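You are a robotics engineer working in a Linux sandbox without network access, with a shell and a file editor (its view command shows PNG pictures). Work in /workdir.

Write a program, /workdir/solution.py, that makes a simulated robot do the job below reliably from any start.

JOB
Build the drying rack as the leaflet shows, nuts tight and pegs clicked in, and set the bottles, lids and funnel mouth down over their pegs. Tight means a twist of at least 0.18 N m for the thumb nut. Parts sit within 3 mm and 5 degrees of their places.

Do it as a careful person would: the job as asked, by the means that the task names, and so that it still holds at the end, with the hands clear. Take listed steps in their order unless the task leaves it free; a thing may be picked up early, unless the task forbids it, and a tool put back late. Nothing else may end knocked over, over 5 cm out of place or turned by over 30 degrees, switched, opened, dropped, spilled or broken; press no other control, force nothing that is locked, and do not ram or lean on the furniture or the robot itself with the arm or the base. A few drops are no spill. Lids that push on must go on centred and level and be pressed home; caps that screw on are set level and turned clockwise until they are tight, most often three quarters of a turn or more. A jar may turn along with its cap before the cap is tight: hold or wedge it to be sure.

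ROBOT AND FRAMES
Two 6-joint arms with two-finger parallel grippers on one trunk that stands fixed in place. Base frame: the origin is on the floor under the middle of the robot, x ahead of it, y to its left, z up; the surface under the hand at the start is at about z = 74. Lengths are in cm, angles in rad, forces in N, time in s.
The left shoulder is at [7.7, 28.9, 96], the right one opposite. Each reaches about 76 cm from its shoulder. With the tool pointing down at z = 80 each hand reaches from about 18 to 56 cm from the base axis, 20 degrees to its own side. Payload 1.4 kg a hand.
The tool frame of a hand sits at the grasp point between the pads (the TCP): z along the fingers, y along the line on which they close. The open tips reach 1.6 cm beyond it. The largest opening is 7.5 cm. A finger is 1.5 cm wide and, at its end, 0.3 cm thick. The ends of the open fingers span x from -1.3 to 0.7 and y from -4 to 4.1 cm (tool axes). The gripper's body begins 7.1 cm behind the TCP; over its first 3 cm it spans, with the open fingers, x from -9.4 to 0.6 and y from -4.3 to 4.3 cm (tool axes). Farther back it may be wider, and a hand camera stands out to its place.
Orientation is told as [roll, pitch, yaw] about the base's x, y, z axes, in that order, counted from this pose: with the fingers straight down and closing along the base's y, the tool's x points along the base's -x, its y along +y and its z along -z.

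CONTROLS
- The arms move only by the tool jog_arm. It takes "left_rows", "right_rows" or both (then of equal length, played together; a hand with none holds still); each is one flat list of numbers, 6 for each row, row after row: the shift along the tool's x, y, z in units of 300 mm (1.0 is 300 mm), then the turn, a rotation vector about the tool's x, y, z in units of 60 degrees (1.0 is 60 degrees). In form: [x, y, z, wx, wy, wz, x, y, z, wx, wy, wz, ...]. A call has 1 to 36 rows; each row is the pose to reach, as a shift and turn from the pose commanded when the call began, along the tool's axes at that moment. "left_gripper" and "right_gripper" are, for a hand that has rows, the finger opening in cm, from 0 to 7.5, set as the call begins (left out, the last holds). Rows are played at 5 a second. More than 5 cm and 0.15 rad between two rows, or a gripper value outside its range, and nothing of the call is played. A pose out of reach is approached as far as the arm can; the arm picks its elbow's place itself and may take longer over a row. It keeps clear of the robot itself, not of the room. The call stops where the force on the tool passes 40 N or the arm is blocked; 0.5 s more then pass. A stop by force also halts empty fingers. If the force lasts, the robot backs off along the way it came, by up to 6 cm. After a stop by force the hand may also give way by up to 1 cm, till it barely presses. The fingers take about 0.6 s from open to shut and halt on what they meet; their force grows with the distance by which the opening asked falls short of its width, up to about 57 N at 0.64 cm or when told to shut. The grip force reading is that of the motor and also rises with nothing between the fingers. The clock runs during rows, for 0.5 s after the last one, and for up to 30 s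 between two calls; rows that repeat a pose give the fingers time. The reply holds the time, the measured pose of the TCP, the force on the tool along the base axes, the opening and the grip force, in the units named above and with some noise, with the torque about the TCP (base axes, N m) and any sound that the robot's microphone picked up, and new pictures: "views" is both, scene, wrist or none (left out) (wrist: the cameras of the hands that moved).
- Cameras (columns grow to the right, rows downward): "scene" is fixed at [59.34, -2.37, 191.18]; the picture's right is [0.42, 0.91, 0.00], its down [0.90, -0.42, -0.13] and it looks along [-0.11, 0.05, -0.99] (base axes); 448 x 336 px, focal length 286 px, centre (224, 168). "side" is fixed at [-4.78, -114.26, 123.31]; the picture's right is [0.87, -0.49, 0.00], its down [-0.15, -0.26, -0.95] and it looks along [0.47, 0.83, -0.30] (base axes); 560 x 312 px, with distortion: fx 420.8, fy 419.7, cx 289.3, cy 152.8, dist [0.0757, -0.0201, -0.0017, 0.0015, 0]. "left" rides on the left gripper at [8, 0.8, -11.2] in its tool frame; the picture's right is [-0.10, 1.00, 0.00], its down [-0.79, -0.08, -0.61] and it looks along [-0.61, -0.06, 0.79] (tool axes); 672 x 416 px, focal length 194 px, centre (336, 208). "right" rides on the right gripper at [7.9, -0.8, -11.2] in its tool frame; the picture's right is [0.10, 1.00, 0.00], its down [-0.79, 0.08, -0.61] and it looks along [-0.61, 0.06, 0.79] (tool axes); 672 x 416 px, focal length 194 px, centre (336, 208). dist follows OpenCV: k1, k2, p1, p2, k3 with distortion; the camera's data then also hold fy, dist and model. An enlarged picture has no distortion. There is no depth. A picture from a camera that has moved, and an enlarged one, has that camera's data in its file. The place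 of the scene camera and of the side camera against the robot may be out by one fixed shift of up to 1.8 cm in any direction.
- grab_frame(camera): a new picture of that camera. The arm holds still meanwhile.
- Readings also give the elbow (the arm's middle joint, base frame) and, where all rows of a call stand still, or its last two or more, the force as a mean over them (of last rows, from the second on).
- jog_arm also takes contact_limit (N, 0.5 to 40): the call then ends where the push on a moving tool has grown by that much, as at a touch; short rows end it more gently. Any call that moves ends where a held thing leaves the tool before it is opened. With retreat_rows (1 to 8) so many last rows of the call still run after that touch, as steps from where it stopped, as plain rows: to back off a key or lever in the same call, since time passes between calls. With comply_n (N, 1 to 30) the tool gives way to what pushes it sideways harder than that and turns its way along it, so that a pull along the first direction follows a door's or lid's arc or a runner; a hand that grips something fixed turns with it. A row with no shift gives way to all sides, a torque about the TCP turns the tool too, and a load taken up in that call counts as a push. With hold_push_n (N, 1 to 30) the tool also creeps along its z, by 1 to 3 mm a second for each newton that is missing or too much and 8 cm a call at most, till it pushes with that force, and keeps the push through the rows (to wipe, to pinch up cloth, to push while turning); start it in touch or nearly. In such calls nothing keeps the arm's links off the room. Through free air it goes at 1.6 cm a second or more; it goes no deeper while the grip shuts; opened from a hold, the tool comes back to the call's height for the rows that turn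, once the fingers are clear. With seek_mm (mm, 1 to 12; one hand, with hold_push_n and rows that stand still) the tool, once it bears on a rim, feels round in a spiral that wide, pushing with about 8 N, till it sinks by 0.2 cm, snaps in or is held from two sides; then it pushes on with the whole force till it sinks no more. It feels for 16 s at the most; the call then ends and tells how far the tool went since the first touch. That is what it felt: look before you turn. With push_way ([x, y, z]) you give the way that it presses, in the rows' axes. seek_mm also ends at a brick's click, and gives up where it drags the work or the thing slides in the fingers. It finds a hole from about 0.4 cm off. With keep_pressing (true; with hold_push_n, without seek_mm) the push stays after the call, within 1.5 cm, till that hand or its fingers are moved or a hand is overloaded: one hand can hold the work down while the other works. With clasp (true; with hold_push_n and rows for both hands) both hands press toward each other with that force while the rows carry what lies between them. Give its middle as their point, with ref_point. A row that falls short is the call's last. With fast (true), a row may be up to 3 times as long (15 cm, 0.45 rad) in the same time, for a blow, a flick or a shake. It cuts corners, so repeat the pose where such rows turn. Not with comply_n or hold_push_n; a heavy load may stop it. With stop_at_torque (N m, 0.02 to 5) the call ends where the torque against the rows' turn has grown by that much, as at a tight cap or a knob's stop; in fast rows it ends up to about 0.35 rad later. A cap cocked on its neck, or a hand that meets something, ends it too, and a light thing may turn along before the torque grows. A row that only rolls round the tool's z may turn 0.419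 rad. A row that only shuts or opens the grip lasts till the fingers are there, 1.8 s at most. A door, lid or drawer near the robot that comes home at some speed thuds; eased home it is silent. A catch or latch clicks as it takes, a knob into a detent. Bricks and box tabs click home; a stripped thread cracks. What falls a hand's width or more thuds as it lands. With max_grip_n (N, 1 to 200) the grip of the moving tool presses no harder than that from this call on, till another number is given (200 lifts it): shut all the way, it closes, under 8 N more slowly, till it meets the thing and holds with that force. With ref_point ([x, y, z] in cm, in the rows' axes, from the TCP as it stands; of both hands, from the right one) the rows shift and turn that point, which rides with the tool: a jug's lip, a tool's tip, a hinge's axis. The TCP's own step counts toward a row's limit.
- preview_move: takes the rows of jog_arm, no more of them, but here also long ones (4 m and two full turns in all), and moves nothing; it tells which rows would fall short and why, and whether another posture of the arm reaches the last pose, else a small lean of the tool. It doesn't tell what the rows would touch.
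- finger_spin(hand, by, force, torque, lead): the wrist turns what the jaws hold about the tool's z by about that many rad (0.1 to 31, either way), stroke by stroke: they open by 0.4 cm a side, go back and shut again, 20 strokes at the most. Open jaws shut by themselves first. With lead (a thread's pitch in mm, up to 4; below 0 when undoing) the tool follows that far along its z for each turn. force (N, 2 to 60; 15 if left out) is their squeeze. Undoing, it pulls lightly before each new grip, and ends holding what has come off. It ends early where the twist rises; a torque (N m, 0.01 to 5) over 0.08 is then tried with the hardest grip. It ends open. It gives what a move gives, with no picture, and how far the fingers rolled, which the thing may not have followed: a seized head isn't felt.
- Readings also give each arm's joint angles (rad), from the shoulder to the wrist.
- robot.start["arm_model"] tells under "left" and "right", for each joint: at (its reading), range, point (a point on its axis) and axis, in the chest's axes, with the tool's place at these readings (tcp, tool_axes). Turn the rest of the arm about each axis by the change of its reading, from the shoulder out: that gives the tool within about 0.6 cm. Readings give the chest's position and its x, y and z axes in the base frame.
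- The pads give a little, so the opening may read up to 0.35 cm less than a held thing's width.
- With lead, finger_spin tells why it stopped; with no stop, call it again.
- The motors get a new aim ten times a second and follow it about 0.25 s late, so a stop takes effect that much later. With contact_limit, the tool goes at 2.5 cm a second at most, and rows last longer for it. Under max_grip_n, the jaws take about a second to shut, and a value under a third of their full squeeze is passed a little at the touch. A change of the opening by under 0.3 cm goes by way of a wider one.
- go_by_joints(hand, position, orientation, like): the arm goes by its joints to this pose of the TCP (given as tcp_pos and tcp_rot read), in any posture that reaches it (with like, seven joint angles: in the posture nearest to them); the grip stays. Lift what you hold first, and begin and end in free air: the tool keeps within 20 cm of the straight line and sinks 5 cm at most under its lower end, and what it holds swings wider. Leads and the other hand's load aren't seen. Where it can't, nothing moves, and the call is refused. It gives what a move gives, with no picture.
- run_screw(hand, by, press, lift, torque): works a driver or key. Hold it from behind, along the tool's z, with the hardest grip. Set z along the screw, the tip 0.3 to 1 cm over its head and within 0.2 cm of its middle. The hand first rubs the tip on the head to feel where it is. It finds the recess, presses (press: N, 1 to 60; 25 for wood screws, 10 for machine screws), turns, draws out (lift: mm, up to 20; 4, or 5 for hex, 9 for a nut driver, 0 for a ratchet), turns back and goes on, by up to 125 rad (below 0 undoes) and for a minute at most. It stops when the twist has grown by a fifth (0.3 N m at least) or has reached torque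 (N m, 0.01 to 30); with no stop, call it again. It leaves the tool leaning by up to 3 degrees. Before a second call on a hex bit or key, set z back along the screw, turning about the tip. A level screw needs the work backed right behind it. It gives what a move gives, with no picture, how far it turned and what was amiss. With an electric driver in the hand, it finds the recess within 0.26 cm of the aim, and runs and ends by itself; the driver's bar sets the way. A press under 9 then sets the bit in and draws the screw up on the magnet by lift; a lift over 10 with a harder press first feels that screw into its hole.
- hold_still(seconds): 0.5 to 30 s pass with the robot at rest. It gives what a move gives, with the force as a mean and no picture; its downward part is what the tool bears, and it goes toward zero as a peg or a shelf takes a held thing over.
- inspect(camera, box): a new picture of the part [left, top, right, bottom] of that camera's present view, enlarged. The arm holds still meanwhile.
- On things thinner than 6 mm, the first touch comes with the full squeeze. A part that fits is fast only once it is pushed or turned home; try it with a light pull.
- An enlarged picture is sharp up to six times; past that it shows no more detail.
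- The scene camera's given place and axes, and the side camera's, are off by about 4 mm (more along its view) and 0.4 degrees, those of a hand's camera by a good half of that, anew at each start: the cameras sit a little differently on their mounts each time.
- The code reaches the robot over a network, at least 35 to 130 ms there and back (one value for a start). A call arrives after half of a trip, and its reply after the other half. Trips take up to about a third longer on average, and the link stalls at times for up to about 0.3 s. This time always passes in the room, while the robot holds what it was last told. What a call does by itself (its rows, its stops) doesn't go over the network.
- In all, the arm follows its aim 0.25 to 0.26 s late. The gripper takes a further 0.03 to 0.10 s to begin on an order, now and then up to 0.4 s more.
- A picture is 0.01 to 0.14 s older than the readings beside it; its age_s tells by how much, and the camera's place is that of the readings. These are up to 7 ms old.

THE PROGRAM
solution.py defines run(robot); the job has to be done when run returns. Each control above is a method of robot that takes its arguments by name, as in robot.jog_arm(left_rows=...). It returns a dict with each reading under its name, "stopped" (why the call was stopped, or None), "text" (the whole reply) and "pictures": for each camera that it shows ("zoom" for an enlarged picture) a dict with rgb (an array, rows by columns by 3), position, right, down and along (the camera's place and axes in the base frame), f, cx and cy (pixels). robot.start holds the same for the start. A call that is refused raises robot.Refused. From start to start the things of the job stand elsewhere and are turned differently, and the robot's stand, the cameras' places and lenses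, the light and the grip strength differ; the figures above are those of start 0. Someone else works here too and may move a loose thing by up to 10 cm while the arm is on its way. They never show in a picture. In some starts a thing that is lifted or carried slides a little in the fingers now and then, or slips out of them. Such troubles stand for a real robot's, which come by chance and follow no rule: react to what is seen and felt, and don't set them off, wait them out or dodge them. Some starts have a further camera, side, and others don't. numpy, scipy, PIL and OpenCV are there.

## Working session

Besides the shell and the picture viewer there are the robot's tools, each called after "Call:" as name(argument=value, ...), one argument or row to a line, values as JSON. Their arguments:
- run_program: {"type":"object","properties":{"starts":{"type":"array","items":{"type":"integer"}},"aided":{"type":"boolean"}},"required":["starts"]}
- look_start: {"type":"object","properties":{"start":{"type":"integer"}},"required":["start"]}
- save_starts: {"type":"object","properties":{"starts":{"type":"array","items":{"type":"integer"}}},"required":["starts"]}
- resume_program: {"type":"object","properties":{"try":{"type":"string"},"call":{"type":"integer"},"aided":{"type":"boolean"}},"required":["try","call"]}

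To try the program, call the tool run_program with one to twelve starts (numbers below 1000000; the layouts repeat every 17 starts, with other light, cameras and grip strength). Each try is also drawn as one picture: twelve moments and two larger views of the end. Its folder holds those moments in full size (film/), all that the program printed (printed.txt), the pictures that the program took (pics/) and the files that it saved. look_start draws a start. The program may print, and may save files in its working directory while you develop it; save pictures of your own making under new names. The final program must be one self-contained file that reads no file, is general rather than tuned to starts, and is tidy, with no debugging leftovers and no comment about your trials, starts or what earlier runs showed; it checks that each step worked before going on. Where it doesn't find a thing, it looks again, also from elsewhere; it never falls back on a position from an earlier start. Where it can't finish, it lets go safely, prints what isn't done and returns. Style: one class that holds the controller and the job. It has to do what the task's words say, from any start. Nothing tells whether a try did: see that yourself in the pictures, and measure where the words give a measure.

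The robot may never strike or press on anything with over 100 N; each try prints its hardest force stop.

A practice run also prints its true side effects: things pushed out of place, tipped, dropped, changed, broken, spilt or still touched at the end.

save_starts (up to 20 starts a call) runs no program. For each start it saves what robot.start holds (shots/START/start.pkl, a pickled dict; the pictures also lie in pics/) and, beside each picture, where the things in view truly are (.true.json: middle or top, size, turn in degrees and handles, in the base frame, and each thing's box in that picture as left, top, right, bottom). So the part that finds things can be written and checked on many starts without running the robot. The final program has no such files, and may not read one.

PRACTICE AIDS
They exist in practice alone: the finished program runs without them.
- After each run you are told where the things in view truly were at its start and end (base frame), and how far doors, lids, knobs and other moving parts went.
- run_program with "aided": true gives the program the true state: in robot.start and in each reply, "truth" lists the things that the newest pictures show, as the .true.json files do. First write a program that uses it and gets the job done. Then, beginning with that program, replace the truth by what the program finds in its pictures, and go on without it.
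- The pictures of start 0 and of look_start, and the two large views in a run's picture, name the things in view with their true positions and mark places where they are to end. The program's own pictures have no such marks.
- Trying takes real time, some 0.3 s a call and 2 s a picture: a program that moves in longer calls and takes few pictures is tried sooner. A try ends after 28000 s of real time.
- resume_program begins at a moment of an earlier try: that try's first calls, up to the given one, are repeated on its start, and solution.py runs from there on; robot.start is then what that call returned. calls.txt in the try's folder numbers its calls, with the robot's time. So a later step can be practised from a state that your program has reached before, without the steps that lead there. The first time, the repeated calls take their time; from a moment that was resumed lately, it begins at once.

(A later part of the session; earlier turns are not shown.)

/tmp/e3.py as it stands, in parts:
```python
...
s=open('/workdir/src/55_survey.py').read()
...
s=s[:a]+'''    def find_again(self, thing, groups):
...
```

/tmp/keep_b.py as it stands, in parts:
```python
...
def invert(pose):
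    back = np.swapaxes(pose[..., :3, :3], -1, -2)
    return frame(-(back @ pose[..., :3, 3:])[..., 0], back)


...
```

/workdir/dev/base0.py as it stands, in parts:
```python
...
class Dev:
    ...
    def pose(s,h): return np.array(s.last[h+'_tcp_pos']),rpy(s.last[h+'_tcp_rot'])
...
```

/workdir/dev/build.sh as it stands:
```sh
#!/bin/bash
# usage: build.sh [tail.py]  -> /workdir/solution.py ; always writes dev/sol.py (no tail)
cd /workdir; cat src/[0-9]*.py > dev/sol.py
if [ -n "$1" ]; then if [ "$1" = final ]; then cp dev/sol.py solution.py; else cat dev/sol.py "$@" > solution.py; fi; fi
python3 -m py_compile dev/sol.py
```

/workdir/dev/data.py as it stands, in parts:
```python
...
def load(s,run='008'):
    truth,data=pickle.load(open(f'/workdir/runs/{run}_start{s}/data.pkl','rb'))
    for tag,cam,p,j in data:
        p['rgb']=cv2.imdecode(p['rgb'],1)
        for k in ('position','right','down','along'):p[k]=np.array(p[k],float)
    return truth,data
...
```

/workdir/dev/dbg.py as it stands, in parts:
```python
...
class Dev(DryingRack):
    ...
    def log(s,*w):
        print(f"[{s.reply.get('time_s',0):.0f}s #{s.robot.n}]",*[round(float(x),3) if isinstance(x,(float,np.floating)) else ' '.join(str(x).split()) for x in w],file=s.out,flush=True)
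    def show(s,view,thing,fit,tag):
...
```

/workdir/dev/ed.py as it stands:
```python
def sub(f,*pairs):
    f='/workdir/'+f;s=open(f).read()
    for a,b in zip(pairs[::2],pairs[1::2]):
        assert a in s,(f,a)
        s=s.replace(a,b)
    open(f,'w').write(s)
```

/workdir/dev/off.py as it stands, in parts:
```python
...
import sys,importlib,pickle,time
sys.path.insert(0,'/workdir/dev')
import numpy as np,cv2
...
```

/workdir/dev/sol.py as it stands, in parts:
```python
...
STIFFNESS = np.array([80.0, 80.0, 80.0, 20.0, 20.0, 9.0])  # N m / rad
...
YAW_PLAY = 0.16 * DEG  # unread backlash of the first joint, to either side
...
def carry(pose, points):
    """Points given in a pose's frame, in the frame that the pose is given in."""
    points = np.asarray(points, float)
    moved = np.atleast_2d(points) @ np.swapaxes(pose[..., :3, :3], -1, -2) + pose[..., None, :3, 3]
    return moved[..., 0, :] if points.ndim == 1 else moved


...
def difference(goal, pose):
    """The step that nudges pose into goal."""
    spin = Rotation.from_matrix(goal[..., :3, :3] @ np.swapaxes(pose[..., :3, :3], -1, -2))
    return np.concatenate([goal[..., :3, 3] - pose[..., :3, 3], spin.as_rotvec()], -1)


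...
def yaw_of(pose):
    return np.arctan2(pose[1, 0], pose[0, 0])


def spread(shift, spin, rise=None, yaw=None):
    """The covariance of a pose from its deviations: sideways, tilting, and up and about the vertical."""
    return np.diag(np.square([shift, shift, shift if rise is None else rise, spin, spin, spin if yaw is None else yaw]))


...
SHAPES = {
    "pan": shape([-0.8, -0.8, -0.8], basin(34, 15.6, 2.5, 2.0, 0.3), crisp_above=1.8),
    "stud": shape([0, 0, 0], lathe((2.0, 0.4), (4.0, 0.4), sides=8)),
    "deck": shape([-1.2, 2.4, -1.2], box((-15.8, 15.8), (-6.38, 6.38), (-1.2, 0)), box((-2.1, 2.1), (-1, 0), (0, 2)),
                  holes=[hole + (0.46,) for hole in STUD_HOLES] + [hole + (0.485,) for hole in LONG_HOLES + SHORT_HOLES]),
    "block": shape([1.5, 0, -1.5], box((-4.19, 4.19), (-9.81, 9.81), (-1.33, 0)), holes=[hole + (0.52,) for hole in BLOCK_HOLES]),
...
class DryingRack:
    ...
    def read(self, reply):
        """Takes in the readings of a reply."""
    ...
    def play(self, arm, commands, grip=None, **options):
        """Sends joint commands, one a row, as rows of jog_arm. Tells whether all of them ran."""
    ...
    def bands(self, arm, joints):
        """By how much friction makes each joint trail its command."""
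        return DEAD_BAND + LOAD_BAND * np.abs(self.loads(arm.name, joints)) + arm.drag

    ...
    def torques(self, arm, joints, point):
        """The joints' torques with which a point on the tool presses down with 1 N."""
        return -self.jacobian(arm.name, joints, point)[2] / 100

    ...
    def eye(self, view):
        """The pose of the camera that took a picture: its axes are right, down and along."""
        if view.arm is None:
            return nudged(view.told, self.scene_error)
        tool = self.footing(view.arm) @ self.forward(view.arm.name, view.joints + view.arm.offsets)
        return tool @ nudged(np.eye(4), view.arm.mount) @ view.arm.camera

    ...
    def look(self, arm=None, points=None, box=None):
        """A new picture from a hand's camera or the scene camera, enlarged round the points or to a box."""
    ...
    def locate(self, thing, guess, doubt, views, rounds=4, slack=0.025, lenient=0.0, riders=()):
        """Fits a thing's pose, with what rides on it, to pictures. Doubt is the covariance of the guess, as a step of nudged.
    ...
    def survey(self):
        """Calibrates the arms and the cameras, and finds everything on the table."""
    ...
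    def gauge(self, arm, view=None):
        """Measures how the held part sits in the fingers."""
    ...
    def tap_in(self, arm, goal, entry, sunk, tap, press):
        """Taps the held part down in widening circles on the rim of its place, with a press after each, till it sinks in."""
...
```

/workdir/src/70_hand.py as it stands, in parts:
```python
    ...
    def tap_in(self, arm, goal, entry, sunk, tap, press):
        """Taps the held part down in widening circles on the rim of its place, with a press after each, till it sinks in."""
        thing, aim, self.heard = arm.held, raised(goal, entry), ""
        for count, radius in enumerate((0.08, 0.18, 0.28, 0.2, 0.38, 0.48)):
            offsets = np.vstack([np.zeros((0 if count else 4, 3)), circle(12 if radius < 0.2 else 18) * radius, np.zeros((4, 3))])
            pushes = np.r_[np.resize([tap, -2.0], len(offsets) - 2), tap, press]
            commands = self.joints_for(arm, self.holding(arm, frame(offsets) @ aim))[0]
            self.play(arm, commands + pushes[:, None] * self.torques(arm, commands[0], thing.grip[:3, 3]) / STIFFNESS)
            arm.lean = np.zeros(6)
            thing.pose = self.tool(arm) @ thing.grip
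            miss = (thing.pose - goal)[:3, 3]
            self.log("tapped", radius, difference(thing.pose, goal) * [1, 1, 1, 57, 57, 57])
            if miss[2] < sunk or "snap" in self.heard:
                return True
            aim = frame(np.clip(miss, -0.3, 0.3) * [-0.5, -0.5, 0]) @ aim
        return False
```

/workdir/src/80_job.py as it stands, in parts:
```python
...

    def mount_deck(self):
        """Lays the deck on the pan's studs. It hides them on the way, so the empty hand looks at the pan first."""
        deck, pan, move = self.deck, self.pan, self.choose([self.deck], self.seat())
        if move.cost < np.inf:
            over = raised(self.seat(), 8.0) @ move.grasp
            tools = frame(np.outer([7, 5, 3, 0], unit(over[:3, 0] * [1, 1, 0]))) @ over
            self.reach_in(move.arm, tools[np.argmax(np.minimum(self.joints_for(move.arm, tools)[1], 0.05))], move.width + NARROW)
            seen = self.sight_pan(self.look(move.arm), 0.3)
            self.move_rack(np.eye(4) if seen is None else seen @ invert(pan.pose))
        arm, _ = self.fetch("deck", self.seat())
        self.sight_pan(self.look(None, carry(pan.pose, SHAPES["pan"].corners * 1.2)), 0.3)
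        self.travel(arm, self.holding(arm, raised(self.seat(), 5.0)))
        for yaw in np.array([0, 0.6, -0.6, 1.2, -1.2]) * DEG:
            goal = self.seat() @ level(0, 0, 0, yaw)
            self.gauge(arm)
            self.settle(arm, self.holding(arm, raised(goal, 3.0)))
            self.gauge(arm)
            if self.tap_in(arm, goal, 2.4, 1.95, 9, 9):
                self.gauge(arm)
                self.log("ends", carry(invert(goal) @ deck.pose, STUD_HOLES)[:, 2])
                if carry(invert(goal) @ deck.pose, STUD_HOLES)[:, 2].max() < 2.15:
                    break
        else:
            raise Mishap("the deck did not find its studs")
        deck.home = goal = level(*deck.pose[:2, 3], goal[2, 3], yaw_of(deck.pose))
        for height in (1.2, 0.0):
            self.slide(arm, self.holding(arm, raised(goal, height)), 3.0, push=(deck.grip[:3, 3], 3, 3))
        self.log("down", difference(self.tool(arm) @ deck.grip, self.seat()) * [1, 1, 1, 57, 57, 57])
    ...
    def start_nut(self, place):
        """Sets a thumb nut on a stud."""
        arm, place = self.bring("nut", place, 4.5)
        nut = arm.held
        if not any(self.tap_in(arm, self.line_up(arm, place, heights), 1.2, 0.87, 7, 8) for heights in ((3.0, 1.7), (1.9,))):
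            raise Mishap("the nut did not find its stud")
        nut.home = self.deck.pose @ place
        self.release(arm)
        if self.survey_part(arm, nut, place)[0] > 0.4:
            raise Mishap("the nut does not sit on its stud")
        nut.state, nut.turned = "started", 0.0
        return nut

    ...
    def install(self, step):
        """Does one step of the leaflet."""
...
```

```bash
cd /workdir; F='True \[\| False \[\|still there\|~\|travel\|trim\|again\|SAVED'; grep -v "$F" runs/043_start34/out.txt | awk '/STEP 0/{f=1} f' | cut -c1-130 | tail -62; echo;  grep -v "$F" runs/043_start11/out.txt | grep 'twist\|shut\|at grasp\|tapped\|press\|sits\|STOP' | cut -c1-110 | tail -48
```

```text
[68s #70] STEP 0 deck
[104s #72] (1) pan pan score 0.84 74 moved [ 0.02 0.3 0.03 0.26 0.07 -0.02]
[104s #72] move deck left 0.9 final [51.59 34.9 75.8 ] [[ 0.5 0. -0.87] [-0.44 -0.5 2.31]]
[110s #74] (2) examine deck score 0.82 74 moved [-0.01 0.04 -0. -0. 0.22 -0.02]
[113s #77] (3) examine deck score 0.85 83 moved [ 0.05 -0.03 -0.01 -0.09 -0.13 0.05]
[117s #81] at grasp [-0.12 0.01 0.02]
[120s #82] shut 1.19 1.0
[121s #83] shut 1.17 1.0
[123s #85] (4) gauge deck score 0.88 82 moved [ 0.02 0.1 -0. 0.26 -0. 0.01]
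[123s #85] move deck left 0.3 final [50.91 34.88 78.52] [[ 0.51 -0. -0.86] [-0.34 -0.61 2.29]]
[123s #86] (5) pan pan score 0.87 71 moved [-0.07 -0.31 0.23 -0.14 -0.01 0.08]
[129s #88] (6) gauge deck score 0.88 82 moved [-0. 0. -0. -0.01 0.05 -0.03]
[133s #93] (7) gauge deck score 0.88 82 moved [-0. -0. -0. -0.07 -0.01 0.01]
[142s #95] tapped 0.08 [-0.22 0.04 2.21 0.27 0.29 0.12]
[149s #96] tapped 0.18 [-0.04 -0.03 2.21 0.27 0.3 0.08]
[158s #98] tapped 0.28 [ 0.04 -0.04 2.2 0.19 -0.11 -0.01]
[168s #100] tapped 0.2 [-0.04 -0.03 2.22 0.14 0.38 -0.03]
[178s #102] tapped 0.38 [ 0.02 -0.05 2.21 0.05 0.13 -0. ]
[187s #104] tapped 0.48 [ 0.15 -0.04 2.22 0.13 -0.12 -0.08]
[187s #105] (8) gauge deck score 0.88 82 moved [ 0. 0. 0.01 0.07 -0.05 -0.04]
[192s #110] (9) gauge deck score 0.88 82 moved [ 0. 0. 0. -0. 0.01 0. ]
[201s #112] tapped 0.08 [-0.29 0.12 2.21 0.2 0.46 0. ]
[207s #113] tapped 0.18 [-0.05 0.03 2.23 0.2 0.47 0.1 ]
[217s #115] tapped 0.28 [0.19 0.05 2.2 0.42 0.05 0.24]
[226s #117] tapped 0.2 [0.06 0.08 2.22 0.36 0.04 0.19]
[236s #119] tapped 0.38 [-0.03 -0. 2.23 0.4 0.24 0.14]
[246s #121] tapped 0.48 [ 0.02 -0. 2.22 0.32 -0.11 0.19]
[246s #122] (10) gauge deck score 0.89 80 moved [ 0. -0.01 0.01 -0.3 -0.05 0.01]
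[250s #127] (11) gauge deck score 0.89 81 moved [ 0. 0. -0. 0.03 0. -0.02]
[259s #129] tapped 0.08 [-0.24 0.08 2.24 0.34 0.22 0.02]
[266s #130] tapped 0.18 [-0.1 -0.02 2.19 0.27 0.42 -0.06]
[275s #132] tapped 0.28 [ 0.25 -0.08 2.25 0.35 0.08 0.04]
[285s #134] tapped 0.2 [-0.14 0.05 2.23 0.44 0.43 0.01]
[295s #136] tapped 0.38 [-0.04 -0.04 2.24 0.31 0.62 0.03]
[304s #138] tapped 0.48 [-0.03 0.02 2.19 0.24 -0.03 0.06]
[304s #139] (12) gauge deck score 0.88 81 moved [ 0. -0. 0.02 -0.06 -0.09 0.01]
[309s #144] (13) gauge deck score 0.88 81 moved [-0. -0. 0. -0.01 0.03 -0.01]
[318s #146] tapped 0.08 [-0.18 0.12 2.23 0.26 0.43 0.07]
[324s #147] tapped 0.18 [0.02 0.06 2.25 0.28 0.33 0.14]
[334s #149] tapped 0.28 [0.1 0.12 2.25 0.52 0.21 0.18]
[344s #151] tapped 0.2 [ 0.06 0.11 2.23 0.38 -0.1 0.3 ]
[353s #153] tapped 0.38 [ 0.1 0.08 2.2 0.5 -0.09 0.35]
[363s #155] tapped 0.48 [ 0. -0.06 2.21 0.35 -0.25 0.38]
[363s #156] (14) gauge deck score 0.88 79 moved [ 0. -0. 0.03 -0.24 -0.06 -0.01]
[365s #159] (15) gauge deck score 0.88 79 moved [-0. -0. 0. -0.02 -0.01 -0.02]
[374s #161] tapped 0.08 [-0.26 -0.03 2.25 0.27 0.39 -0.06]
[381s #162] tapped 0.18 [-0.11 -0.13 2.25 0.25 0.64 -0.07]
[390s #164] tapped 0.28 [-0.05 -0.09 2.2 0.27 0.44 -0.01]
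[400s #166] tapped 0.2 [-0.03 -0.01 2.23 0.21 0.33 -0.14]
[410s #168] tapped 0.38 [ 0.1 -0. 2.22 0.24 -0.06 -0.08]
[419s #170] tapped 0.48 [ 0.21 0.1 2.23 0.41 -0.15 -0. ]
Traceback (most recent call last):
  File "solution.py", line 1867, in run
    try: s=begin(robot);steps(s)
  File "solution.py", line 1880, in steps
    s.log("STEP",k,STEPS[k][0]); s.install(k); s.save(str(k))
  File "solution.py", line 1754, in install
    thing = self.mount_deck()
  File "solution.py", line 1617, in mount_deck
    raise Mishap("the deck did not find its studs")
<run_path>.Mishap: the deck did not find its studs
[419s #170] END

[165s #113] shut 2.66 2.74
[166s #114] shut 2.59 2.74
[183s #124] tapped 0.08 [-0.22 -0.11 0.92 -0.11 0.67 0.1 ]
[187s #125] tapped 0.18 [-0.04 -0.08 0.93 -0.05 0.39 0.11]
[192s #126] tapped 0.28 [ 0.15 -0.06 0.44 -0.16 0.08 -0.07]
[196s #132] sits nut [0.19 0.07 0.39] [-0.54 0.36]
[393s #216] twist 1844.924 [ 0.07 -0.11 0.06] 2.63
[394s #217] twist 1856.383 [-0.14 0.11 0.09] 2.63
[396s #218] twist 1867.842 [-0.05 -0.24 0.01] 2.63
[398s #219] twist 1879.302 [ 0. -0.17 0.04] 2.63
[399s #220] twist 1890.761 [-0.08 -0.19 0.05] 2.63
[401s #221] twist 1902.22 [-0.21 0.25 0.07] 2.63
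[402s #222] twist 1913.679 [-0.13 -0.13 0.08] 2.63
[404s #223] twist 1925.138 [-0.07 0.31 0.14] 2.63
[420s #233] twist 1942.327 [-0.04 0.27 0.05] 2.63
[422s #234] twist 1953.786 [ 0.1 -0.13 0.05] 2.63
[423s #235] twist 1965.245 [0.09 0.28 0.1 ] 2.63
[425s #236] twist 1976.704 [0.02 0.12 0.1 ] 2.63
[426s #237] twist 1988.164 [ 0.03 -0.14 0.08] 2.63
[428s #238] twist 1999.623 [0. 0.1 0.08] 2.63
[430s #239] twist 2011.082 [-0.05 -0.08 0.1 ] 2.63
[431s #240] twist 2022.541 [0.08 0.09 0.09] 2.63
[433s #241] twist 2034.0 [ 0.08 -0.04 0.12] 2.63
[434s #242] twist 2045.459 [-0.07 -0.04 0.08] 2.63
[436s #243] twist 2056.918 [-0.08 0.02 0.09] 2.63
[437s #244] twist 2068.378 [-0.18 0.15 0.11] 2.63
[439s #245] twist 2079.837 [-0.19 0.12 0.08] 2.63
[440s #246] twist 2091.296 [-0.2 0.13 0.1 ] 2.63
[442s #247] twist 2102.755 [-0.2 0.24 0.04] 2.63
[444s #248] twist 2114.214 [-0.09 0.15 0.09] 2.63
[445s #249] twist 2125.673 [-0.2 0.23 0.09] 2.63
[446s #250] twist 2137.133 [-0.12 -0.16 0.08] 2.63
[448s #251] twist 2148.592 [-0.18 -0.02 0.12] 2.63
[450s #252] twist 2160.051 [-0.06 -0.02 0.12] 2.63
[473s #265] twist 2170.364 [0. 0.02 0.19] 2.52
[474s #266] twist 2181.823 [0.14 0.05 0.35] 2.52
[475s #267] twist 2186.407 [0.05 0.01 0.42] 2.52
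[483s #273] sits nut [-0.04 0.15 -0.19] [-0.52 -0.14]
[501s #280] at grasp [-0. -0.02 -0.04]
[503s #281] shut 0.78 0.86
[504s #282] shut 0.78 0.86
[522s #292] tapped 0.08 [-0.07 -0.15 0.24 -0.52 0.25 0.22]
[523s #293] pressed 13 [-0.13 -0.2 -0.25 -0.33 0.02 -0.07] heard: snap
[550s #304] at grasp [ 0.02 -0.01 0.01]
[553s #305] shut 0.74 0.84
[554s #306] shut 0.74 0.84
[571s #316] tapped 0.08 [-0.09 0.24 0.29 0.38 0.37 -0.13]
[573s #317] pressed 13 [-0.08 0.11 -0.13 0.16 0.19 -0.21] heard: snap
```

```bash
cd /workdir; python3 - <<'E'
import glob,json,numpy as np
P={}
for f in glob.glob('runs/0[34]*_start*/pics/000_scene.json'):
    j=json.load(open(f));P[f.split('start')[1].split('/')[0]]=j['position']+[j['f']]
P=np.array(list(P.values()));print(len(P),P.min(0),P.max(0))
E
cat > /tmp/e4.py <<'E'
import sys; sys.path.insert(0,'/workdir/dev')
from ed import sub
sub('src/80_job.py','''    def mount_deck(self):''','''    def sight_under_deck(self, arm):
        """Moves the pan to where the scene camera sees it against the deck that is held over it."""
        deck, pan = self.deck, self.pan
        self.gauge(arm)
        view = self.look(None, carry(pan.pose, SHAPES["pan"].corners * 1.15))
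        fits = [self.locate(thing, thing.pose, spread(0.4, 0.002, 0.03, 0.02), [view], 6) for thing in (deck, pan)]
        for thing, fit in zip((deck, pan), fits): self.show(view, thing, fit, "under")
        seen = deck.pose @ invert(fits[0].pose) @ fits[1].pose
        self.log("under", difference(seen, pan.pose) * [1, 1, 1, 57, 57, 57], seen[:2, 3], np.degrees(yaw_of(seen)))

    def mount_deck(self):''','''            self.gauge(arm)
            if self.tap_in(arm, goal, 2.4''','''            self.sight_under_deck(arm)
            if self.tap_in(arm, goal, 2.4''','''                self.log("ends",''','''                self.log("found at", deck.pose[:2, 3], np.degrees(yaw_of(deck.pose)), pan.pose[:2, 3], np.degrees(yaw_of(pan.pose)))
                self.log("ends",''', '[0, 0.6, -0.6, 1.2, -1.2]','[0, 0.6]')
E
python3 /tmp/e4.py; cat > dev/t_b.py <<'E'
def steps(s):
    s.survey(); s.install(0)
E
dev/build.sh dev/dbg.py dev/t_b.py
```

```text
27 [ -5.5  -44.57 181.13 286.4 ] [ 67.45  36.96 224.62 461.6 ]
```

Call:
run_program(
  starts=[34,24,26,28,31,37],
)

```text
start 34: the program ran to its end; ended at 193 s after 110 calls; force stops 0; side effects: none; picture: runs/044_start34/film.png
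truly, at the start (base frame, cm): drip pan middle [53.6, 7.0, 76.0], turned -90.0 degrees; peg deck middle [51.1, 35.2, 76.2], turned 0.0 degrees; wide-mouth bottle middle [40.3, -18.1, 76.7], turned 90.0 degrees; deep lid middle [41.7, 45.6, 75.9], turned -12.0 degrees; wide-mouth bottle middle [40.3, -25.7, 76.7], turned 90.0 degrees; deep lid middle [47.2, 56.4, 75.3], turned 109.0 degrees; wide-mouth bottle middle [40.3, -33.3, 76.7], turned 90.0 degrees; deep lid middle [63.2, 45.0, 75.9], turned 2.0 degrees; small funnel middle [64.9, 57.2, 77.3], turned 70.0 degrees; thumb nut middle [65.9, 13.3, 74.8], turned -26.0 degrees; thumb nut middle [70.0, -29.5, 74.8], turned -70.0 degrees; long peg middle [74.1, -37.1, 77.4], turned 161.0 degrees; long peg middle [49.2, -42.4, 77.4], turned 78.0 degrees; long peg middle [35.2, -12.8, 77.4], turned 12.0 degrees; long peg middle [64.1, -41.5, 77.4], turned -141.0 degrees; short peg middle [34.5, 6.1, 75.6], turned 90.0 degrees
truly, at the end (base frame, cm): drip pan middle [53.6, 7.0, 76.0], turned -90.0 degrees; peg deck middle [53.5, 7.1, 77.2], turned -90.0 degrees; wide-mouth bottle middle [40.3, -18.1, 76.7], turned 90.0 degrees; deep lid middle [41.7, 45.6, 75.9], turned -12.0 degrees; wide-mouth bottle middle [40.3, -25.7, 76.7], turned 90.0 degrees; deep lid middle [47.2, 56.4, 75.3], turned 109.0 degrees; wide-mouth bottle middle [40.3, -33.3, 76.7], turned 90.0 degrees; deep lid middle [63.2, 45.0, 75.9], turned 2.0 degrees; small funnel middle [64.9, 57.2, 77.3], turned 70.0 degrees; thumb nut middle [65.9, 13.3, 74.8], turned -26.0 degrees; thumb nut middle [70.0, -29.5, 74.8], turned -70.0 degrees; long peg middle [74.1, -37.1, 77.4], turned 161.0 degrees; long peg middle [49.2, -42.4, 77.4], turned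 78.0 degrees; long peg middle [35.2, -12.8, 77.4], turned 12.0 degrees; long peg middle [64.1, -41.5, 77.4], turned -141.0 degrees; short peg middle [34.5, 6.1, 75.6], turned 90.0 degrees

start 24: the program ran to its end; ended at 144 s after 102 calls; force stops 0; side effects: none; picture: runs/044_start24/film.png
truly, at the start (base frame, cm): drip pan middle [43.6, 2.0, 76.0], turned -90.0 degrees; peg deck middle [38.4, 29.0, 76.2], turned 0.0 degrees; wide-mouth bottle middle [30.3, -23.1, 76.7], turned 90.0 degrees; deep lid middle [48.6, 40.0, 75.9], turned -97.0 degrees; wide-mouth bottle middle [30.3, -30.7, 76.7], turned 90.0 degrees; deep lid middle [32.9, 50.5, 75.3], turned -177.0 degrees; wide-mouth bottle middle [30.3, -38.3, 76.7], turned 90.0 degrees; deep lid middle [36.1, 44.2, 75.9], turned -179.0 degrees; small funnel middle [42.2, 52.3, 77.3], turned 98.0 degrees; thumb nut middle [52.2, -31.3, 75.4], turned 92.0 degrees; thumb nut middle [36.3, -47.9, 74.8], turned -149.0 degrees; long peg middle [37.7, -25.9, 78.0], turned 22.0 degrees; long peg middle [28.2, -48.4, 77.4], turned 13.0 degrees; long peg middle [45.3, -47.0, 77.4], turned 127.0 degrees; long peg middle [43.3, -41.5, 78.0], turned 38.0 degrees; short peg middle [59.5, -42.3, 75.6], turned -124.0 degrees
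truly, at the end (base frame, cm): drip pan middle [43.6, 2.0, 76.0], turned -90.0 degrees; peg deck middle [43.5, 2.1, 77.2], turned -90.0 degrees; wide-mouth bottle middle [30.3, -23.1, 76.7], turned 90.0 degrees; deep lid middle [48.6, 40.0, 75.9], turned -97.0 degrees; wide-mouth bottle middle [30.3, -30.7, 76.7], turned 90.0 degrees; deep lid middle [32.9, 50.5, 75.3], turned -177.0 degrees; wide-mouth bottle middle [30.3, -38.3, 76.7], turned 90.0 degrees; deep lid middle [36.1, 44.2, 75.9], turned -179.0 degrees; small funnel middle [42.2, 52.3, 77.3], turned 98.0 degrees; thumb nut middle [52.2, -31.3, 75.4], turned 92.0 degrees; thumb nut middle [36.3, -47.9, 74.8], turned -149.0 degrees; long peg middle [37.7, -25.9, 78.0], turned 22.0 degrees; long peg middle [28.2, -48.4, 77.4], turned 13.0 degrees; long peg middle [45.3, -47.0, 77.4], turned 127.0 degrees; long peg middle [43.3, -41.5, 78.0], turned 38.0 degrees; short peg middle [59.5, -42.3, 75.6], turned -124.0 degrees

start 26: the program ran to its end; ended at 155 s after 106 calls; force stops 0; side effects: none; picture: runs/044_start26/film.png
truly, at the start (base frame, cm): drip pan middle [53.6, 7.0, 76.0], turned -90.0 degrees; peg deck middle [51.1, 35.2, 76.2], turned 0.0 degrees; wide-mouth bottle middle [40.3, -18.1, 76.7], turned 90.0 degrees; deep lid middle [30.8, 38.0, 75.3], turned -175.0 degrees; wide-mouth bottle middle [40.3, -25.7, 76.7], turned 90.0 degrees; deep lid middle [35.8, 45.8, 75.9], turned 53.0 degrees; wide-mouth bottle middle [40.3, -33.3, 76.7], turned 90.0 degrees; deep lid middle [52.7, 50.0, 75.9], turned 40.0 degrees; small funnel middle [65.3, 47.8, 77.9], turned -105.0 degrees; thumb nut middle [33.2, -6.5, 74.8], turned 116.0 degrees; thumb nut middle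 [41.0, -41.8, 74.8], turned -74.0 degrees; long peg middle [66.1, 5.6, 77.4], turned -29.0 degrees; long peg middle [30.4, -25.9, 77.4], turned -131.0 degrees; long peg middle [64.9, -19.5, 78.0], turned 107.0 degrees; long peg middle [30.2, -33.1, 77.4], turned -120.0 degrees; short peg middle [49.2, -42.9, 75.6], turned 33.0 degrees
truly, at the end (base frame, cm): drip pan middle [53.6, 7.0, 76.0], turned -90.0 degrees; peg deck middle [53.5, 7.1, 77.2], turned -90.0 degrees; wide-mouth bottle middle [40.3, -18.1, 76.7], turned 90.0 degrees; deep lid middle [30.8, 38.0, 75.3], turned -175.0 degrees; wide-mouth bottle middle [40.3, -25.7, 76.7], turned 90.0 degrees; deep lid middle [35.8, 45.8, 75.9], turned 53.0 degrees; wide-mouth bottle middle [40.3, -33.3, 76.7], turned 90.0 degrees; deep lid middle [52.7, 50.0, 75.9], turned 40.0 degrees; small funnel middle [65.3, 47.8, 77.9], turned -105.0 degrees; thumb nut middle [33.2, -6.5, 74.8], turned 116.0 degrees; thumb nut middle [41.0, -41.8, 74.8], turned -74.0 degrees; long peg middle [66.1, 5.6, 77.4], turned -29.0 degrees; long peg middle [30.4, -25.9, 77.4], turned -131.0 degrees; long peg middle [64.9, -19.5, 78.0], turned 107.0 degrees; long peg middle [30.2, -33.1, 77.4], turned -120.0 degrees; short peg middle [49.2, -42.9, 75.6], turned 33.0 degrees

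start 28: the program ran to its end; ended at 151 s after 101 calls; force stops 0; side effects: none; picture: runs/044_start28/film.png
truly, at the start (base frame, cm): drip pan middle [38.6, -8.0, 76.0], turned -90.0 degrees; peg deck middle [36.1, 20.2, 76.2], turned 0.0 degrees; wide-mouth bottle middle [25.3, -33.1, 76.7], turned 90.0 degrees; deep lid middle [29.3, 42.3, 75.3], turned 164.0 degrees; wide-mouth bottle middle [25.3, -40.7, 76.7], turned 90.0 degrees; deep lid middle [37.5, 41.2, 75.3], turned -169.0 degrees; wide-mouth bottle middle [25.3, -48.3, 76.7], turned 90.0 degrees; deep lid middle [21.2, 30.2, 75.9], turned 74.0 degrees; small funnel middle [62.5, 22.1, 77.3], turned 129.0 degrees; thumb nut middle [52.3, -33.0, 75.4], turned 162.0 degrees; thumb nut middle [51.0, -43.0, 75.4], turned -63.0 degrees; long peg middle [22.0, -55.9, 77.4], turned 21.0 degrees; long peg middle [18.2, -16.3, 77.4], turned 6.0 degrees; long peg middle [27.1, -53.8, 77.4], turned 132.0 degrees; long peg middle [40.4, -56.6, 77.4], turned -141.0 degrees; short peg middle [26.1, -17.5, 75.6], turned -100.0 degrees
truly, at the end (base frame, cm): drip pan middle [38.6, -8.0, 76.0], turned -90.0 degrees; peg deck middle [38.5, -7.9, 77.2], turned -90.0 degrees; wide-mouth bottle middle [25.3, -33.1, 76.7], turned 90.0 degrees; deep lid middle [29.3, 42.3, 75.3], turned 164.0 degrees; wide-mouth bottle middle [25.3, -40.7, 76.7], turned 90.0 degrees; deep lid middle [37.5, 41.2, 75.3], turned -169.0 degrees; wide-mouth bottle middle [25.3, -48.3, 76.7], turned 90.0 degrees; deep lid middle [21.2, 30.2, 75.9], turned 74.0 degrees; small funnel middle [62.5, 22.1, 77.3], turned 129.0 degrees; thumb nut middle [52.3, -33.0, 75.4], turned 162.0 degrees; thumb nut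 middle [51.0, -43.0, 75.4], turned -63.0 degrees; long peg middle [22.0, -55.9, 77.4], turned 21.0 degrees; long peg middle [18.2, -16.3, 77.4], turned 6.0 degrees; long peg middle [27.1, -53.8, 77.4], turned 132.0 degrees; long peg middle [40.4, -56.6, 77.4], turned -141.0 degrees; short peg middle [26.1, -17.5, 75.6], turned -100.0 degrees

start 31: the program ran to its end; ended at 142 s after 100 calls; force stops 0; side effects: none; picture: runs/044_start31/film.png
truly, at the start (base frame, cm): drip pan middle [43.6, -3.0, 76.0], turned -90.0 degrees; peg deck middle [41.1, 25.2, 76.2], turned 0.0 degrees; wide-mouth bottle middle [30.3, -28.1, 76.7], turned 90.0 degrees; deep lid middle [41.0, 44.9, 75.3], turned -144.0 degrees; wide-mouth bottle middle [30.3, -35.7, 76.7], turned 90.0 degrees; deep lid middle [30.7, 47.3, 75.3], turned 39.0 degrees; wide-mouth bottle middle [30.3, -43.3, 76.7], turned 90.0 degrees; deep lid middle [27.7, 38.3, 75.9], turned 9.0 degrees; small funnel middle [69.6, 24.0, 77.3], turned -79.0 degrees; thumb nut middle [60.6, -44.9, 74.8], turned -41.0 degrees; thumb nut middle [37.9, -56.0, 74.8], turned 160.0 degrees; long peg middle [24.7, -1.7, 77.4], turned 177.0 degrees; long peg middle [57.4, -10.9, 77.4], turned -166.0 degrees; long peg middle [42.4, -48.9, 77.4], turned -177.0 degrees; long peg middle [61.8, -36.2, 77.4], turned 36.0 degrees; short peg middle [26.1, -22.1, 75.6], turned 155.0 degrees
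truly, at the end (base frame, cm): drip pan middle [43.6, -3.0, 76.0], turned -90.0 degrees; peg deck middle [43.5, -2.9, 77.2], turned -90.0 degrees; wide-mouth bottle middle [30.3, -28.1, 76.7], turned 90.0 degrees; deep lid middle [41.0, 44.9, 75.3], turned -144.0 degrees; wide-mouth bottle middle [30.3, -35.7, 76.7], turned 90.0 degrees; deep lid middle [30.7, 47.3, 75.3], turned 39.0 degrees; wide-mouth bottle middle [30.3, -43.3, 76.7], turned 90.0 degrees; deep lid middle [27.7, 38.3, 75.9], turned 9.0 degrees; small funnel middle [69.6, 24.0, 77.3], turned -79.0 degrees; thumb nut middle [60.6, -44.9, 74.8], turned -41.0 degrees; thumb nut middle [37.9, -56.0, 74.8], turned 160.0 degrees; long peg middle [24.7, -1.7, 77.4], turned 177.0 degrees; long peg middle [57.4, -10.9, 77.4], turned -166.0 degrees; long peg middle [42.4, -48.9, 77.4], turned -177.0 degrees; long peg middle [61.8, -36.2, 77.4], turned 36.0 degrees; short peg middle [26.1, -22.1, 75.6], turned 155.0 degrees

start 37: the program ran to its end; ended at 145 s after 101 calls; force stops 0; side effects: none; picture: runs/044_start37/film.png
truly, at the start (base frame, cm): drip pan middle [53.6, 12.0, 76.0], turned -90.0 degrees; peg deck middle [51.1, 40.2, 76.2], turned 0.0 degrees; wide-mouth bottle middle [38.9, -11.7, 76.7], turned 90.0 degrees; deep lid middle [44.4, 51.1, 75.9], turned 93.0 degrees; wide-mouth bottle middle [38.9, -19.3, 76.7], turned 90.0 degrees; deep lid middle [63.7, 61.3, 75.3], turned 82.0 degrees; wide-mouth bottle middle [38.9, -26.9, 76.7], turned 90.0 degrees; deep lid middle [31.0, 36.6, 75.3], turned -42.0 degrees; small funnel middle [65.0, 51.6, 77.9], turned -84.0 degrees; thumb nut middle [60.0, -18.6, 75.4], turned 95.0 degrees; thumb nut middle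 [69.5, -21.1, 74.8], turned 138.0 degrees; long peg middle [33.7, 5.1, 77.4], turned 41.0 degrees; long peg middle [56.4, -35.2, 77.4], turned -80.0 degrees; long peg middle [68.2, -2.4, 77.4], turned 91.0 degrees; long peg middle [39.7, -1.4, 77.4], turned 177.0 degrees; short peg middle [38.0, 3.7, 75.6], turned -7.0 degrees
truly, at the end (base frame, cm): drip pan middle [53.6, 12.0, 76.0], turned -90.0 degrees; peg deck middle [53.5, 12.1, 77.2], turned -90.0 degrees; wide-mouth bottle middle [38.9, -11.7, 76.7], turned 90.0 degrees; deep lid middle [44.4, 51.1, 75.9], turned 93.0 degrees; wide-mouth bottle middle [38.9, -19.3, 76.7], turned 90.0 degrees; deep lid middle [63.7, 61.3, 75.3], turned 82.0 degrees; wide-mouth bottle middle [38.9, -26.9, 76.7], turned 90.0 degrees; deep lid middle [31.0, 36.6, 75.3], turned -42.0 degrees; small funnel middle [65.0, 51.6, 77.9], turned -84.0 degrees; thumb nut middle [60.0, -18.6, 75.4], turned 95.0 degrees; thumb nut middle [69.5, -21.1, 74.8], turned 138.0 degrees; long peg middle [33.7, 5.1, 77.4], turned 41.0 degrees; long peg middle [56.4, -35.2, 77.4], turned -80.0 degrees; long peg middle [68.2, -2.4, 77.4], turned 91.0 degrees; long peg middle [39.7, -1.4, 77.4], turned 177.0 degrees; short peg middle [38.0, 3.7, 75.6], turned -7.0 degrees
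```

```bash
cd /workdir; for s in 34 24 26 28 31 37; do echo == $s $(python3 -c "import json;j=json.load(open('runs/044_start$s/pics/000_scene.json'));print(j['position'],j['f'])"); grep 'under\|found at\|pan pan\|tapped' runs/044_start$s/out.txt | cut -c1-130; done
```

```text
== 34 [5.48, 2.59, 221.77] 453.4
[104s #72] (1) pan pan score 0.85 74 moved [ 0.02 0.36 0.04 0.17 0.06 -0.12]
[120s #83] (5) pan pan score 0.85 71 moved [ 0.17 -0.25 -0.4 -0.14 -0.02 0.1 ]
[130s #91] (8) under deck score 0.7 169 moved [-0.08 0.04 0. -0.01 -0.04 0.11]
[130s #91] (9) under pan score 0.56 48 moved [-0.01 -0.19 0. -0. -0. 0.27]
[130s #91] under [ 0.06 -0.24 -0. 0.01 0.03 0.16] [53.99 6.88] -90.244
[140s #93] tapped 0.08 [-0.15 0.07 2.22 0.16 0.49 0.14]
[146s #94] tapped 0.18 [-0.04 0.06 2.23 0.27 0.55 0.2 ]
[156s #96] tapped 0.28 [ 0.08 -0. 2.22 0.17 0.45 0.28]
[165s #98] tapped 0.2 [0.08 0.1 2.23 0.41 0.32 0.36]
[175s #100] tapped 0.38 [ 0.05 -0. 2.24 0.3 0.26 0.18]
[184s #102] tapped 0.48 [-0.16 -0.11 -0.04 0.33 0.61 0.12]
[184s #103] found at [53.76 7. ] -90.32 [53.93 7.12] -90.408
== 24 [-3.03, 16.97, 224.62] 425.6
[106s #73] (1) pan pan score 0.92 73 moved [ 0.05 -0.02 0.11 0.24 -0.03 -0.04]
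[124s #87] (5) pan pan score 0.87 70 moved [ 0.06 -0.26 -0.23 -0.06 0.01 -0.01]
[132s #93] (8) under deck score 0.6 180 moved [-0.14 0.01 0.02 -0.07 -0.02 0.01]
[132s #93] (9) under pan score 0.73 52 moved [-0.03 -0.23 -0.02 0.07 -0. 0.03]
[132s #93] under [ 0.11 -0.23 -0.04 0.13 0.02 0.02] [43.93 1.95] -89.909
[137s #94] tapped 0.08 [-0.16 0.09 0.69 0.32 0.58 -0.01]
[137s #95] found at [43.67 2.27] -89.893 [43.82 2.18] -89.932
== 26 [11.85, 23.1, 181.86] 322.8
[108s #73] (1) pan pan score 0.9 76 moved [-0.09 0.28 -0.08 0.44 0.06 -0.21]
[129s #89] (5) pan pan score 0.93 70 moved [-0.19 -0.07 0.63 -0.17 0.01 0.15]
[138s #96] (8) under deck score 0.6 172 moved [ 0.04 0.03 0.03 -0.05 -0.04 0.07]
[138s #96] (9) under pan score 0.6 31 moved [-0.04 -0.31 -0.02 0.05 0.01 0.11]
[138s #96] under [-0.08 -0.34 -0.05 0.11 0.04 0.04] [53.02 6.84] -90.106
[148s #98] tapped 0.08 [-0.18 0.06 0.67 0.33 0.85 0.19]
[148s #99] found at [52.92 7.24] -89.925 [53.1 7.18] -90.143
== 28 [31.31, -20.94, 223.73] 376.9
[110s #73] (1) pan pan score 0.93 68 moved [ 0.1 -0.07 0.11 0.23 -0.09 -0.05]
[127s #86] (5) pan pan score 0.81 110 moved [-0.13 0.18 -0.33 0.05 0.05 0.05]
[134s #91] (8) under deck score 0.51 165 moved [-0.04 0.15 0.01 0.02 0.01 -0.08]
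[134s #91] (9) under pan score 0.57 110 moved [-0.03 0.14 -0. -0.01 -0.01 -0.54]
[134s #91] under [ 0.01 -0.01 -0.02 -0.03 -0.01 -0.46] [38.94 -8.41] -90.739
[140s #92] tapped 0.08 [-0.28 0.33 2.4 0.7 0.45 -0.04]
[143s #93] tapped 0.18 [-0.08 0.02 0.48 0.85 0.88 -0.16]
[143s #94] found at [38.86 -8.38] -90.309 [38.93 -8.4 ] -90.275
== 31 [34.71, 5.86, 191.76] 397.7
[103s #72] (1) pan pan score 0.91 64 moved [ 0.07 0.09 0.07 0.25 -0.05 0.09]
[121s #85] (5) pan pan score 0.83 110 moved [ 0.2 -0.17 -0.28 -0.07 -0.04 -0.04]
[128s #91] (8) under deck score 0.72 158 moved [-0.03 0.05 0.03 -0.05 0. -0.12]
[128s #91] (9) under pan score 0.57 110 moved [-0.11 -0.15 -0.03 0.02 0.01 0.07]
[128s #91] under [-0.08 -0.19 -0.05 0.07 0.01 0.19] [43.76 -3. ] -89.829
[133s #92] tapped 0.08 [-0.17 0.18 0.3 0.51 0.91 0. ]
[133s #93] found at [43.66 -2.64] -90.037 [43.84 -2.81] -90.017
== 37 [22.29, 4.88, 188.47] 330.8
[104s #73] (1) pan pan score 0.91 79 moved [-0.02 0.12 0.13 -0.06 0.02 0.03]
[120s #84] (5) pan pan score 0.85 72 moved [ 0.14 -0.16 -0.21 -0.07 -0.04 -0.05]
[131s #92] (8) under deck score 0.68 161 moved [-0.03 0.03 0.02 0.01 -0.02 -0.05]
[131s #92] (9) under pan score 0.72 55 moved [ 0.07 0.13 -0.02 -0.05 -0. -0.02]
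[131s #92] under [ 0.09 0.11 -0.05 -0.05 0.02 0.03] [53.99 12.46] -89.709
[136s #93] tapped 0.08 [-0.27 0.05 0.34 0.62 1.06 -0.09]
[136s #94] found at [53.63 12.41] -89.826 [53.89 12.35] -89.743
```

```bash
cd /workdir; python3 - <<'E'
import re,glob
for f in sorted(glob.glob('/workdir/runs/04[13]_*/out.txt')+glob.glob('/workdir/runs/038_*/out.txt')):
    step='';z=[];out=[]
    for l in open(f):
        b=l.split('] ',1)[1] if '] ' in l else l
        if b.startswith('STEP'): step=b.split()[1:3];z=[]
        if b.startswith('move'): arm=[w for w in b.split() if w in('left','right')][0][0]
        if b.startswith('tapped'): z.append(b.split('[')[1].split()[2])
        if b.startswith('sits nut') and z: out.append(f"{step[0]}{arm} {' '.join(z)} -> {b.split('[')[1].replace(']',' ').split()[2]}");z=[]
    print(f[14:25],' | '.join(out))
E
grep -n "STUD_HOLES =\|LONG_HOLES =\|SHORT_HOLES =" src/17*
```

```text
038_start17 1r 0.61 -> 0.67 | 2l 0.63 -> 0.7
038_start18 1r 1.02 0.57 -> 0.66 | 2r 0.43 -> 0.58
038_start19 1r 0.44 -> 0.44 | 2r 0.52 -> 0.68
038_start20 
038_start22 1r 0.98 0.98 0.55 -> 0.48 | 2r 1.01 1.01 0.53 -> 0.64
038_start23 1r 1.03 1.03 0.59 -> 0.69 | 2r 0.37 -> 0.69
038_start25 1r 0.55 -> 0.62 | 2r 0.45 -> 0.65
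041_start24 1r 1.07 0.6 -> 0.52 | 2r 0.5 -> 0.67
041_start26 1r 0.34 -> 0.39 | 2r 0.27 -> 0.67
041_start27 
041_start28 1r 1.02 0.97 0.59 -> 0.48 | 2r 0.96 0.46 -> 0.48
041_start29 1r 0.47 -> 0.53 | 2r 1.04 1.02 0.58 -> 0.68
041_start30 
041_start31 1r 0.95 0.95 0.52 -> 0.53 | 2r 1.1 0.63 -> 0.68
041_start32 1r 0.99 0.54 -> 0.58 | 2r 0.99 1.02 1.01 1.05 0.55 -> 0.72
041_start33 1r 0.49 -> 0.47 | 2r 0.5 -> 0.7
041_start36 1r 0.96 0.94 0.45 -> 0.48 | 2r 0.57 -> 0.68
041_start37 1r 0.96 0.49 -> 0.61 | 2l 0.98 0.95 0.48 -> 0.5
041_start38 1r 0.93 0.9 0.9 0.91 0.9 0.44 -> 0.39 | 2r 0.6 -> 0.7
043_start11 1r 0.92 0.93 0.44 -> 0.39
043_start14 1r 0.99 0.99 0.51 -> 0.48
043_start34 
54:STUD_HOLES = [(x, 0.0, 0.0) for x in (14.2, -14.2)]
55:LONG_HOLES = [(x, 3.1, 0.0) for x in (-9.3, -3.1, 3.1, 9.3)]
56:SHORT_HOLES = [(x, -3.8, 0.0) for x in (-7.0, 0.0, 7.0)]
```

```bash
cd /workdir; cat > /tmp/e5.py <<'E'
import sys; sys.path.insert(0,'/workdir/dev')
from ed import sub
s=open('/workdir/src/80_job.py').read()
a=s.index('    def sight_under_deck'); b=s.index('    def mount_deck')
open('/workdir/src/80_job.py','w').write(s[:a]+s[b:])
sub('src/80_job.py','self.sight_under_deck(arm)','self.gauge(arm)','[0, 0.6]','[0, 0.6, -0.6, 1.2, -1.2]','1.2, 0.87, 7, 8','1.2, 0.77, 7, 8')
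sub('src/70_hand.py','''            self.play(arm, commands + pushes[:, None] * self.torques(arm, commands[0], thing.grip[:3, 3]) / STIFFNESS)
''','''            lead = self.bands(arm, commands[0]) * [1, 0, 0, 0, 1, 1] + np.eye(6)[0] * YAW_PLAY  # the taps shake the others loose
            commands += lead * np.sign(np.diff(commands, axis=0, prepend=[arm.joints + np.eye(6)[0] * arm.play]))
            self.play(arm, commands + pushes[:, None] * self.torques(arm, commands[0], thing.grip[:3, 3]) / STIFFNESS)
''')
E
python3 /tmp/e5.py; dev/build.sh dev/dbg.py; df -h /workdir | tail -1
```

```text
/dev/vda        252G   12G   70G  15% /
```

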